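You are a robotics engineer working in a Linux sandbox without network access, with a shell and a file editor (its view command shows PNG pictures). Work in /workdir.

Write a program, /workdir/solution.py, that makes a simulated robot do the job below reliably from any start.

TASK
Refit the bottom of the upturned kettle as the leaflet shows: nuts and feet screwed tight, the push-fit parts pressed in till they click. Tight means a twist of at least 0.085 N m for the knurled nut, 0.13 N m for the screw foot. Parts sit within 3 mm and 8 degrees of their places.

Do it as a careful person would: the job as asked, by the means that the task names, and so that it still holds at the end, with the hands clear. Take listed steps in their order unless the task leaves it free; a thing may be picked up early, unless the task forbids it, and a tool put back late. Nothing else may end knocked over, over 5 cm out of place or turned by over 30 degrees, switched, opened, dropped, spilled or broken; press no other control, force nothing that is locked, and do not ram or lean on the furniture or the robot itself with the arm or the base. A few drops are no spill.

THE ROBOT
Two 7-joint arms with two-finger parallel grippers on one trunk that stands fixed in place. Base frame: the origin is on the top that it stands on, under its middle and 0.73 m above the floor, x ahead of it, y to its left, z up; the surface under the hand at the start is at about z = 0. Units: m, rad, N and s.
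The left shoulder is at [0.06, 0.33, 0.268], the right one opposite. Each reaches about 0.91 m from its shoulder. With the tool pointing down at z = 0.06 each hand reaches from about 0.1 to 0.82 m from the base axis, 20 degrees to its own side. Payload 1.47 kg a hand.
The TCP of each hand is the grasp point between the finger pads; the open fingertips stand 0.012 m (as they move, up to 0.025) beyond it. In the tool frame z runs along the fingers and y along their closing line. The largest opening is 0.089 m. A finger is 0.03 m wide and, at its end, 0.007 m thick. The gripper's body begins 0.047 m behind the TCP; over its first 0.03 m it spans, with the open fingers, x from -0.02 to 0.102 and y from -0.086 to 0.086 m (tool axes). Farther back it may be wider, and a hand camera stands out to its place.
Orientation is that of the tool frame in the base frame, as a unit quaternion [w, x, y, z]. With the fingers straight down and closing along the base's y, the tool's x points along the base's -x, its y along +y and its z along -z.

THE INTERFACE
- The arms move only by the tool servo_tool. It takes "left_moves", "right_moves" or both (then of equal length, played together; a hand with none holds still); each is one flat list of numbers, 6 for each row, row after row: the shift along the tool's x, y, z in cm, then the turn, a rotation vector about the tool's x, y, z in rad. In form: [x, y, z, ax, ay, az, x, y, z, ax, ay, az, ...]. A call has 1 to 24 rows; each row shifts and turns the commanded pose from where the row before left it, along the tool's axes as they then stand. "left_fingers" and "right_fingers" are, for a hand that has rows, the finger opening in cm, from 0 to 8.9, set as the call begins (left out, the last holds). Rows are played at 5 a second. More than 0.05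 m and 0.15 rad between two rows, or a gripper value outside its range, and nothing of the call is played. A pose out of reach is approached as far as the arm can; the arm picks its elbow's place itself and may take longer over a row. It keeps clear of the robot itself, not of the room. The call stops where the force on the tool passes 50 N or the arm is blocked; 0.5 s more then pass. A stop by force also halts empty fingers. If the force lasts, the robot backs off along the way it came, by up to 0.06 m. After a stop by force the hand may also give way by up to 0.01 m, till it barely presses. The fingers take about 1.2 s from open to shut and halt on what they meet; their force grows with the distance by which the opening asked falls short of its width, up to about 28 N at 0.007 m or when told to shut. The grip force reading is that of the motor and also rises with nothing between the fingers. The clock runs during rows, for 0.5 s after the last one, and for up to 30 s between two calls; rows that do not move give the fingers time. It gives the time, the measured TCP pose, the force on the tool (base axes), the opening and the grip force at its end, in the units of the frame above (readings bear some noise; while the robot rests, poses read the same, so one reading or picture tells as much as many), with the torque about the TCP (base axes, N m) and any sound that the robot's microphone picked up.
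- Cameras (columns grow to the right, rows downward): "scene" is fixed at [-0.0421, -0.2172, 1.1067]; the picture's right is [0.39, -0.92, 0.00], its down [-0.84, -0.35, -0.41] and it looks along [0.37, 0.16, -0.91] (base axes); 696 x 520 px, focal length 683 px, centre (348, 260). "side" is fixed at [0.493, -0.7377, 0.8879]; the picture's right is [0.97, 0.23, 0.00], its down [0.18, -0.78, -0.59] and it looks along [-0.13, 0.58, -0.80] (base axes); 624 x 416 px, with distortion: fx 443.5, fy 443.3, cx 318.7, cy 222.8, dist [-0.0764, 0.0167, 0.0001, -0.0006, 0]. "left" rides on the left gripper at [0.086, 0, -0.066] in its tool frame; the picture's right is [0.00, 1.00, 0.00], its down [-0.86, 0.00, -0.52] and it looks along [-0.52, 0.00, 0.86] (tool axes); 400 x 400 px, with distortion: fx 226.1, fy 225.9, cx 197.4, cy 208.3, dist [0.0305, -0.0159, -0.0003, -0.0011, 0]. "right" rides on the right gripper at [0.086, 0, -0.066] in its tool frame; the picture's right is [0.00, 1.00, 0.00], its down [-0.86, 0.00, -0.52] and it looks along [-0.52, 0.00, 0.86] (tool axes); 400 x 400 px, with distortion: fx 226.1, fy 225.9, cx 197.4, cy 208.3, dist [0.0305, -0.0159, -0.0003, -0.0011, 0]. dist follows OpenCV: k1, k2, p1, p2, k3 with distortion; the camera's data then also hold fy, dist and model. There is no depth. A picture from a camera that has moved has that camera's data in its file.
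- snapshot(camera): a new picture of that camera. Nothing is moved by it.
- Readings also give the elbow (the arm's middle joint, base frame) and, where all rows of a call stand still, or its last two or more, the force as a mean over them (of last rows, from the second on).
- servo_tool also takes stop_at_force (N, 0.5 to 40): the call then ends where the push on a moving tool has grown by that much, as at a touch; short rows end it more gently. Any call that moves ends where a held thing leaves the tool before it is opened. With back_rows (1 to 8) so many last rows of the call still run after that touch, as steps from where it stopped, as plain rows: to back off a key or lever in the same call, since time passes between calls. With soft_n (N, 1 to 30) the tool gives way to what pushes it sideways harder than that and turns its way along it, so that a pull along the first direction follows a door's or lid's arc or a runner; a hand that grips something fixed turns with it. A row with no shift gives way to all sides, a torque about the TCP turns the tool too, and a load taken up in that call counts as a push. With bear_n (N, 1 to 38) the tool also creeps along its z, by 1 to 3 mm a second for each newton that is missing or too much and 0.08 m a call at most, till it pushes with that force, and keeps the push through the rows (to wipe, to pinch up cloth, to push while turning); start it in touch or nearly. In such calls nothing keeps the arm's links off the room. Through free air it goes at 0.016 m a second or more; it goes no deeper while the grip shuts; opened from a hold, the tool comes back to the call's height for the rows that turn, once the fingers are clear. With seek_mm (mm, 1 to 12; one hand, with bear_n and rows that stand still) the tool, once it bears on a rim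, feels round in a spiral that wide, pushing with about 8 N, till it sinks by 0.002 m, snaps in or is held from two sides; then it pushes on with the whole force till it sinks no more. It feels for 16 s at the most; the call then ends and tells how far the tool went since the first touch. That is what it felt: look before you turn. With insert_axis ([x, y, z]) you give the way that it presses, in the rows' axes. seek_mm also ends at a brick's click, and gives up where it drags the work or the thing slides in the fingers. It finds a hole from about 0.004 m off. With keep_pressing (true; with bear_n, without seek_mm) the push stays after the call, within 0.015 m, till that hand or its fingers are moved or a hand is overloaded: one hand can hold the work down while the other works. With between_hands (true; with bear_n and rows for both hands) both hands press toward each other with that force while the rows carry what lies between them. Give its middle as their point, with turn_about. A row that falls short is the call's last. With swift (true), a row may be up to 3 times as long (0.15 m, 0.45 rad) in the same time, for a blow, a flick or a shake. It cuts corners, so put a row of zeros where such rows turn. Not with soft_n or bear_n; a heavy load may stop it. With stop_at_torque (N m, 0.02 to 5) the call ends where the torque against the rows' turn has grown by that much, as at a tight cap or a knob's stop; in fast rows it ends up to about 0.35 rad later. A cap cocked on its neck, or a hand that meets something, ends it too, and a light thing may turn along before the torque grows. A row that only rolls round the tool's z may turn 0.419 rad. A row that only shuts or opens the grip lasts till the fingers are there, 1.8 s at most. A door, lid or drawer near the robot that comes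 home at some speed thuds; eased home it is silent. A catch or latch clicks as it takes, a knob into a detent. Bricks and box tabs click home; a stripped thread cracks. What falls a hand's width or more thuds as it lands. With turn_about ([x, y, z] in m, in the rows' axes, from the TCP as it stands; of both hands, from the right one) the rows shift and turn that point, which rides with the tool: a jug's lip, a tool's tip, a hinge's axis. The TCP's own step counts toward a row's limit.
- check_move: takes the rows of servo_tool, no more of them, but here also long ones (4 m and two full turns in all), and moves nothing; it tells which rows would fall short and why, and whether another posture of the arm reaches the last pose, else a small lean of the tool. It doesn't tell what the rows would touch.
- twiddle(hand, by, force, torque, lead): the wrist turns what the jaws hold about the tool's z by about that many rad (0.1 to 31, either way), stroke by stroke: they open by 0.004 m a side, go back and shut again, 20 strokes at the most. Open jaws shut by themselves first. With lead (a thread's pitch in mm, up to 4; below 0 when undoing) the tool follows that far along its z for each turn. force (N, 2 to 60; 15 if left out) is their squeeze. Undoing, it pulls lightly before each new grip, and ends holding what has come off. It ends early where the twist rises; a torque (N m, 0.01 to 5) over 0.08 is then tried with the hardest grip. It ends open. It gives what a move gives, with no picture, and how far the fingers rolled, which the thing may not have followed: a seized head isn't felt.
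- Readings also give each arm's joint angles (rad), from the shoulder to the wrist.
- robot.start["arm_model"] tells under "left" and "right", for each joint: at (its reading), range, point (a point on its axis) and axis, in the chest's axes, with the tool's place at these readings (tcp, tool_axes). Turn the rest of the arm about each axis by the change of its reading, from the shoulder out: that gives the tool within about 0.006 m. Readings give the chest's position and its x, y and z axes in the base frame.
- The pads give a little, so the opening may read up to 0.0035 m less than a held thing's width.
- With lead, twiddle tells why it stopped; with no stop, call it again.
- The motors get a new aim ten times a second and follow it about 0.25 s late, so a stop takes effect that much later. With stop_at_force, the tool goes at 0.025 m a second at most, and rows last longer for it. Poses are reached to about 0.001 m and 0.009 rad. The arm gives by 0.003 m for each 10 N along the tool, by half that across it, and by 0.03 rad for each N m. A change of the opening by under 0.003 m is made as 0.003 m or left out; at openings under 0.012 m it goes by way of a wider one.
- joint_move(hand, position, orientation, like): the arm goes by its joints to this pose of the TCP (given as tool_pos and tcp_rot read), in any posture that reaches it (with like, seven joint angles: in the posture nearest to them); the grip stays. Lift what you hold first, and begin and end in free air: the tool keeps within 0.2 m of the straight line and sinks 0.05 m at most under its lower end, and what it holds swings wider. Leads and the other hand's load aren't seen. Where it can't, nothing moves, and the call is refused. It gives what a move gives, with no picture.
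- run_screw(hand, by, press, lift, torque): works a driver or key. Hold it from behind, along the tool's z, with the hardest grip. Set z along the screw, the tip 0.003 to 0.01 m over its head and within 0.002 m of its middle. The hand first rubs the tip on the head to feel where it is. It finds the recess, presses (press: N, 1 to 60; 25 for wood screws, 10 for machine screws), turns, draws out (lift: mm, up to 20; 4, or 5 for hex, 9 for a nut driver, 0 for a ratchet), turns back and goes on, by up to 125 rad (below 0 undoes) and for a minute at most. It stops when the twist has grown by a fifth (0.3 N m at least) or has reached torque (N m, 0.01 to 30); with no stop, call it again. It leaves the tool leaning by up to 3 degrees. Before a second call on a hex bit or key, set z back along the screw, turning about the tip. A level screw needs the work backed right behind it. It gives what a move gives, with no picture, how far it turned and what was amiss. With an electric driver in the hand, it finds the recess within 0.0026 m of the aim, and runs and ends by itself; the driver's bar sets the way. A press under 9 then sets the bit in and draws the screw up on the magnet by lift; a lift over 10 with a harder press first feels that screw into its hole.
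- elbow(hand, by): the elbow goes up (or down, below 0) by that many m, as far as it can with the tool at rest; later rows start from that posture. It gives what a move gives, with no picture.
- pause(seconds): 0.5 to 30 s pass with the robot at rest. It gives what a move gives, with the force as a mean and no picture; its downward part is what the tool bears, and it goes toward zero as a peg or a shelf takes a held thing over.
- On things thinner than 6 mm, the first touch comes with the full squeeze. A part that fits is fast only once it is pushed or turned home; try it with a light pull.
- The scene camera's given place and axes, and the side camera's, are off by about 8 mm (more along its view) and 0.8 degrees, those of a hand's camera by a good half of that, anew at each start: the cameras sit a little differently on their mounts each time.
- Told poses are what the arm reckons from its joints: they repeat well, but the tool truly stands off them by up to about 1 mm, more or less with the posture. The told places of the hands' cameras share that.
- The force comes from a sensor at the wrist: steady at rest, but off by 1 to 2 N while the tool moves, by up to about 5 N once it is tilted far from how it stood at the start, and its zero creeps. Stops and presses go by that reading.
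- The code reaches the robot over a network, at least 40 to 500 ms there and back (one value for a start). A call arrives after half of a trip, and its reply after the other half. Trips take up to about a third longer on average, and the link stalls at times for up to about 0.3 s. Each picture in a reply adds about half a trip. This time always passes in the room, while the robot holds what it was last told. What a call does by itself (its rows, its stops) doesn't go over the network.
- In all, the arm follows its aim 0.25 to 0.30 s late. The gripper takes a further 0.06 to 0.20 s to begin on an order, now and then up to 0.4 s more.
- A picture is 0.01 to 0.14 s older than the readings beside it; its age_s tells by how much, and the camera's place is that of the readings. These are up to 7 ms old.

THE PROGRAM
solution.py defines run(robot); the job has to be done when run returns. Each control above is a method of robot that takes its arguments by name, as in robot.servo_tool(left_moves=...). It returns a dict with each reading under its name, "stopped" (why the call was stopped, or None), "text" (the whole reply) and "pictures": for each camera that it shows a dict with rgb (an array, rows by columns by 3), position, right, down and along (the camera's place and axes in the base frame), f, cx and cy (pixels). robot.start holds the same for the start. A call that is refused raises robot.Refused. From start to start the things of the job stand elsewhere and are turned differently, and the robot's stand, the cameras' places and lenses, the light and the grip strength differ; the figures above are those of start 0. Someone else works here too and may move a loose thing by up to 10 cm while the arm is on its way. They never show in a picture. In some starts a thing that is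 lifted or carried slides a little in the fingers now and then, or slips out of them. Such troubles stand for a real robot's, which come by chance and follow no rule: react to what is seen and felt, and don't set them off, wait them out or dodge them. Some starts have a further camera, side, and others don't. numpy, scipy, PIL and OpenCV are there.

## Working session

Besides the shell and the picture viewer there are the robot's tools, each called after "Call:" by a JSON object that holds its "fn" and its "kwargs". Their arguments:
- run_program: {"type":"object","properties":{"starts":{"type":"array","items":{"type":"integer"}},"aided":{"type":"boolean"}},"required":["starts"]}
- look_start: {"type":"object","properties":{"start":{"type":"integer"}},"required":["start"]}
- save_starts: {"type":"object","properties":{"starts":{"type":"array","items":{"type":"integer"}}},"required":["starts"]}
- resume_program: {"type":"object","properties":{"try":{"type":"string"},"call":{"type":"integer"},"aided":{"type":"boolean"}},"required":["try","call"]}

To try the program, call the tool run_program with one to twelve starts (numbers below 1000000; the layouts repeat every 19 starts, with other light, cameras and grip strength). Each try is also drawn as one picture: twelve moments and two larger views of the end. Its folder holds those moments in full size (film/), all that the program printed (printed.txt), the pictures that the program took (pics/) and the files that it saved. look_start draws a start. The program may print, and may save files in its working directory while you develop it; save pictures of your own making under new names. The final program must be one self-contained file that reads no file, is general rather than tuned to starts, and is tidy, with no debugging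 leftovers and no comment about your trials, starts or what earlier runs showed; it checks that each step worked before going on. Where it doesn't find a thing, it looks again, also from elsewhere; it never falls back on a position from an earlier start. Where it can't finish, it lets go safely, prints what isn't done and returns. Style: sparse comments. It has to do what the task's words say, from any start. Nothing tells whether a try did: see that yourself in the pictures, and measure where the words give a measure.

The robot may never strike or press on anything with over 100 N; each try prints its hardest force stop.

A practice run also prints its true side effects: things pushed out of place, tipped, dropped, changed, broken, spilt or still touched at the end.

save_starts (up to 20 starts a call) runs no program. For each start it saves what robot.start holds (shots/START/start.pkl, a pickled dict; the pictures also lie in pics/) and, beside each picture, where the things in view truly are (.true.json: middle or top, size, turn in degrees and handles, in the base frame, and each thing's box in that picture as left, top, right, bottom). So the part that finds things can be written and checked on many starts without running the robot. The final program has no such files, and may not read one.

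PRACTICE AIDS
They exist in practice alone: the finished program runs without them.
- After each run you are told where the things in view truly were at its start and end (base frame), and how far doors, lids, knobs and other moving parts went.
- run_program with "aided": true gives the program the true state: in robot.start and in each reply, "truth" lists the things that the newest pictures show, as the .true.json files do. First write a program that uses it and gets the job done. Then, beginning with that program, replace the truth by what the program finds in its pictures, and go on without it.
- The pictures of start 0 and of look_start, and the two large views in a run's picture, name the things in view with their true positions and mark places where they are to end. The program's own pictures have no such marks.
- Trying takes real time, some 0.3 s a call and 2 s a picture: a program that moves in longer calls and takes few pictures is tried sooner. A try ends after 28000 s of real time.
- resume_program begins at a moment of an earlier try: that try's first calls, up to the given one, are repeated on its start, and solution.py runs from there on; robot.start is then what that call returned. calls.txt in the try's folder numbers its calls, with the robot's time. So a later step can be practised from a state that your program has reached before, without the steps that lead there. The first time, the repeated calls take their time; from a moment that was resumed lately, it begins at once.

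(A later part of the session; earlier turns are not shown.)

View /tmp/a.png

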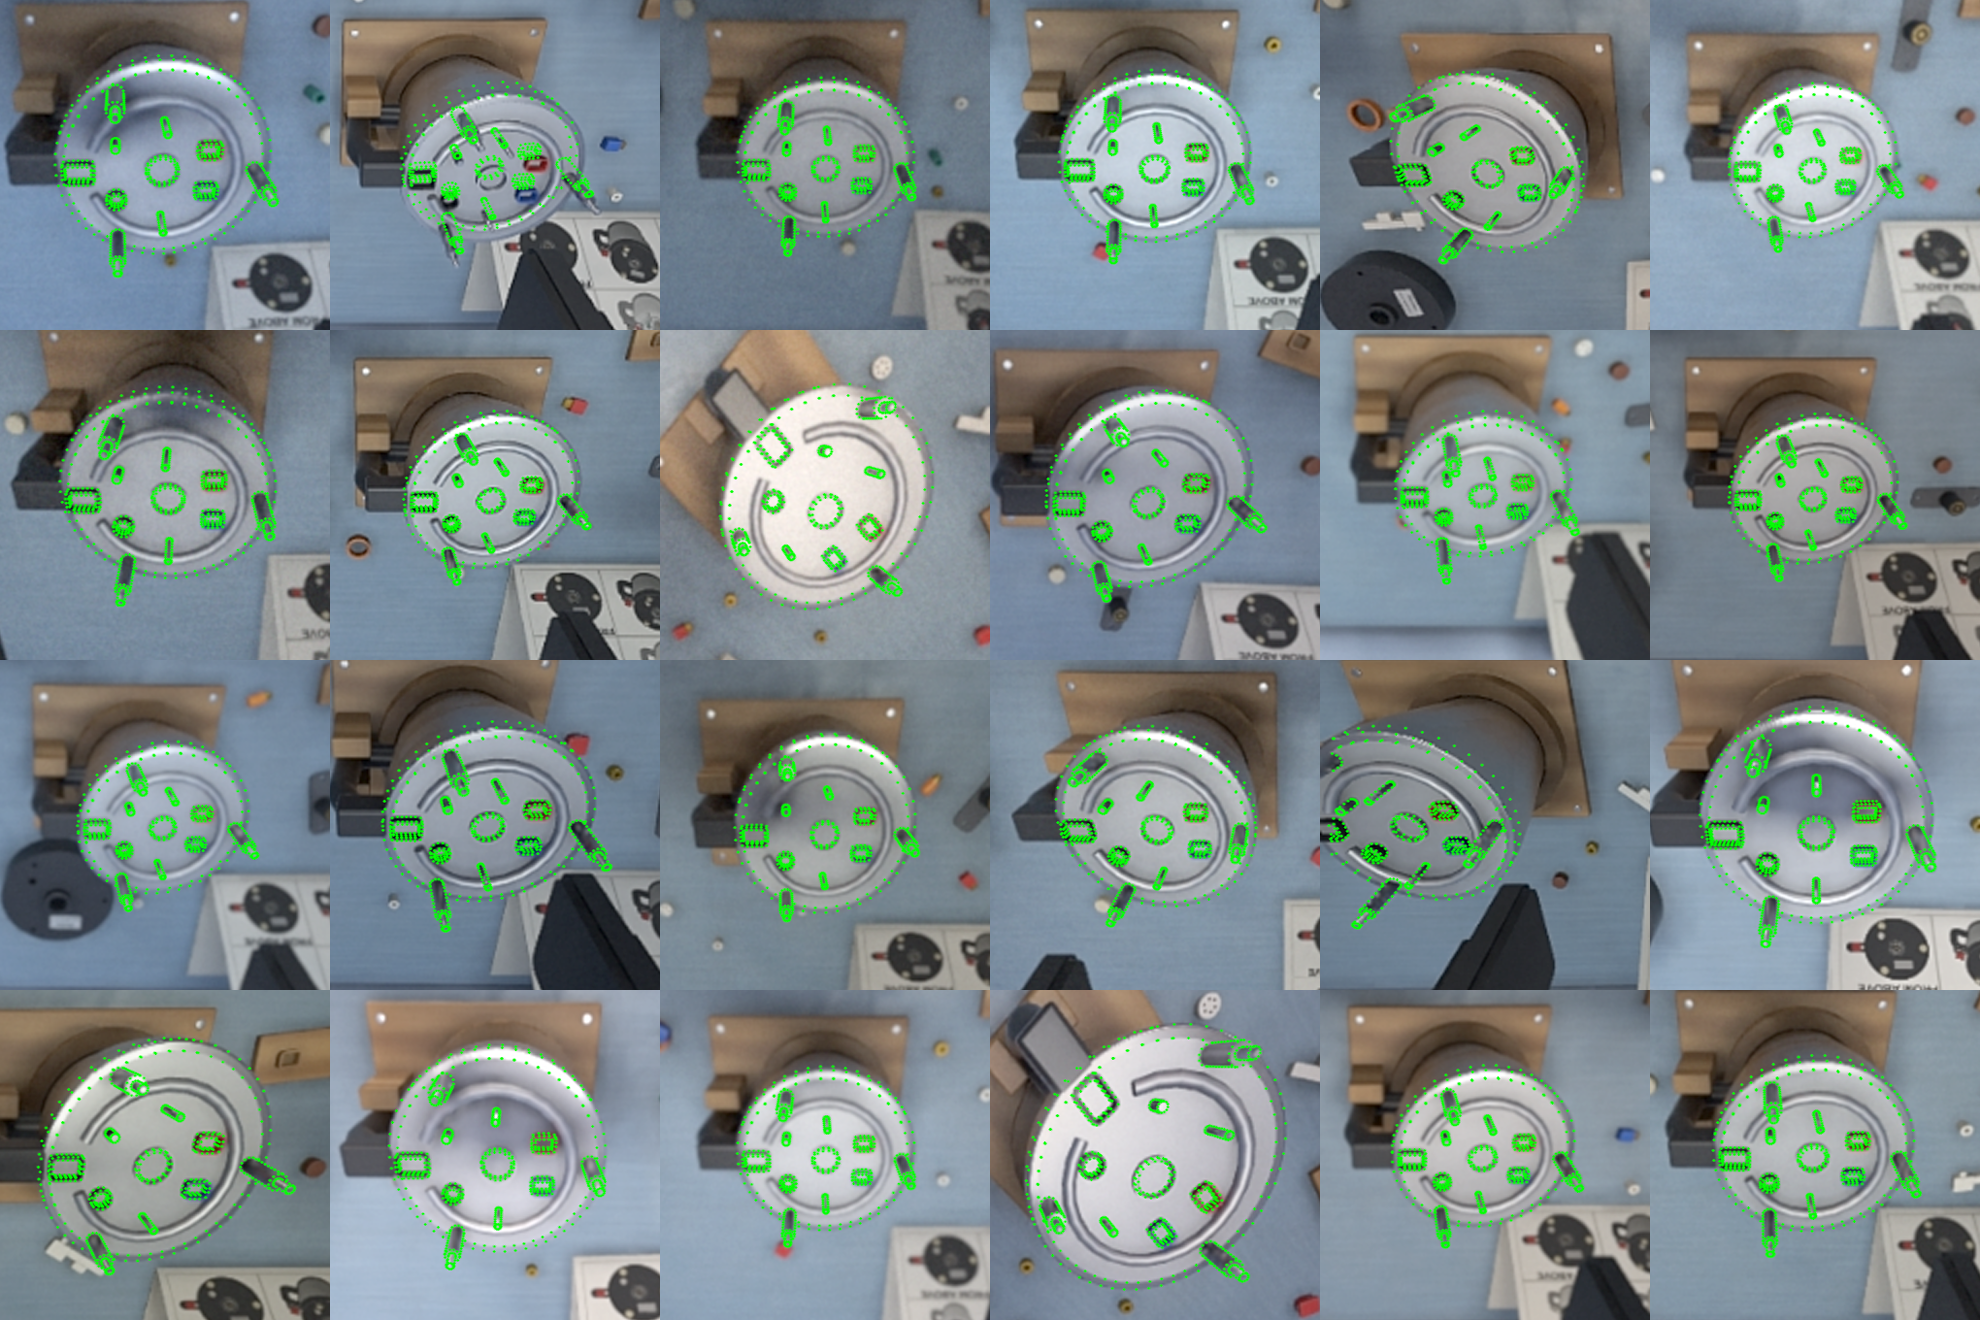

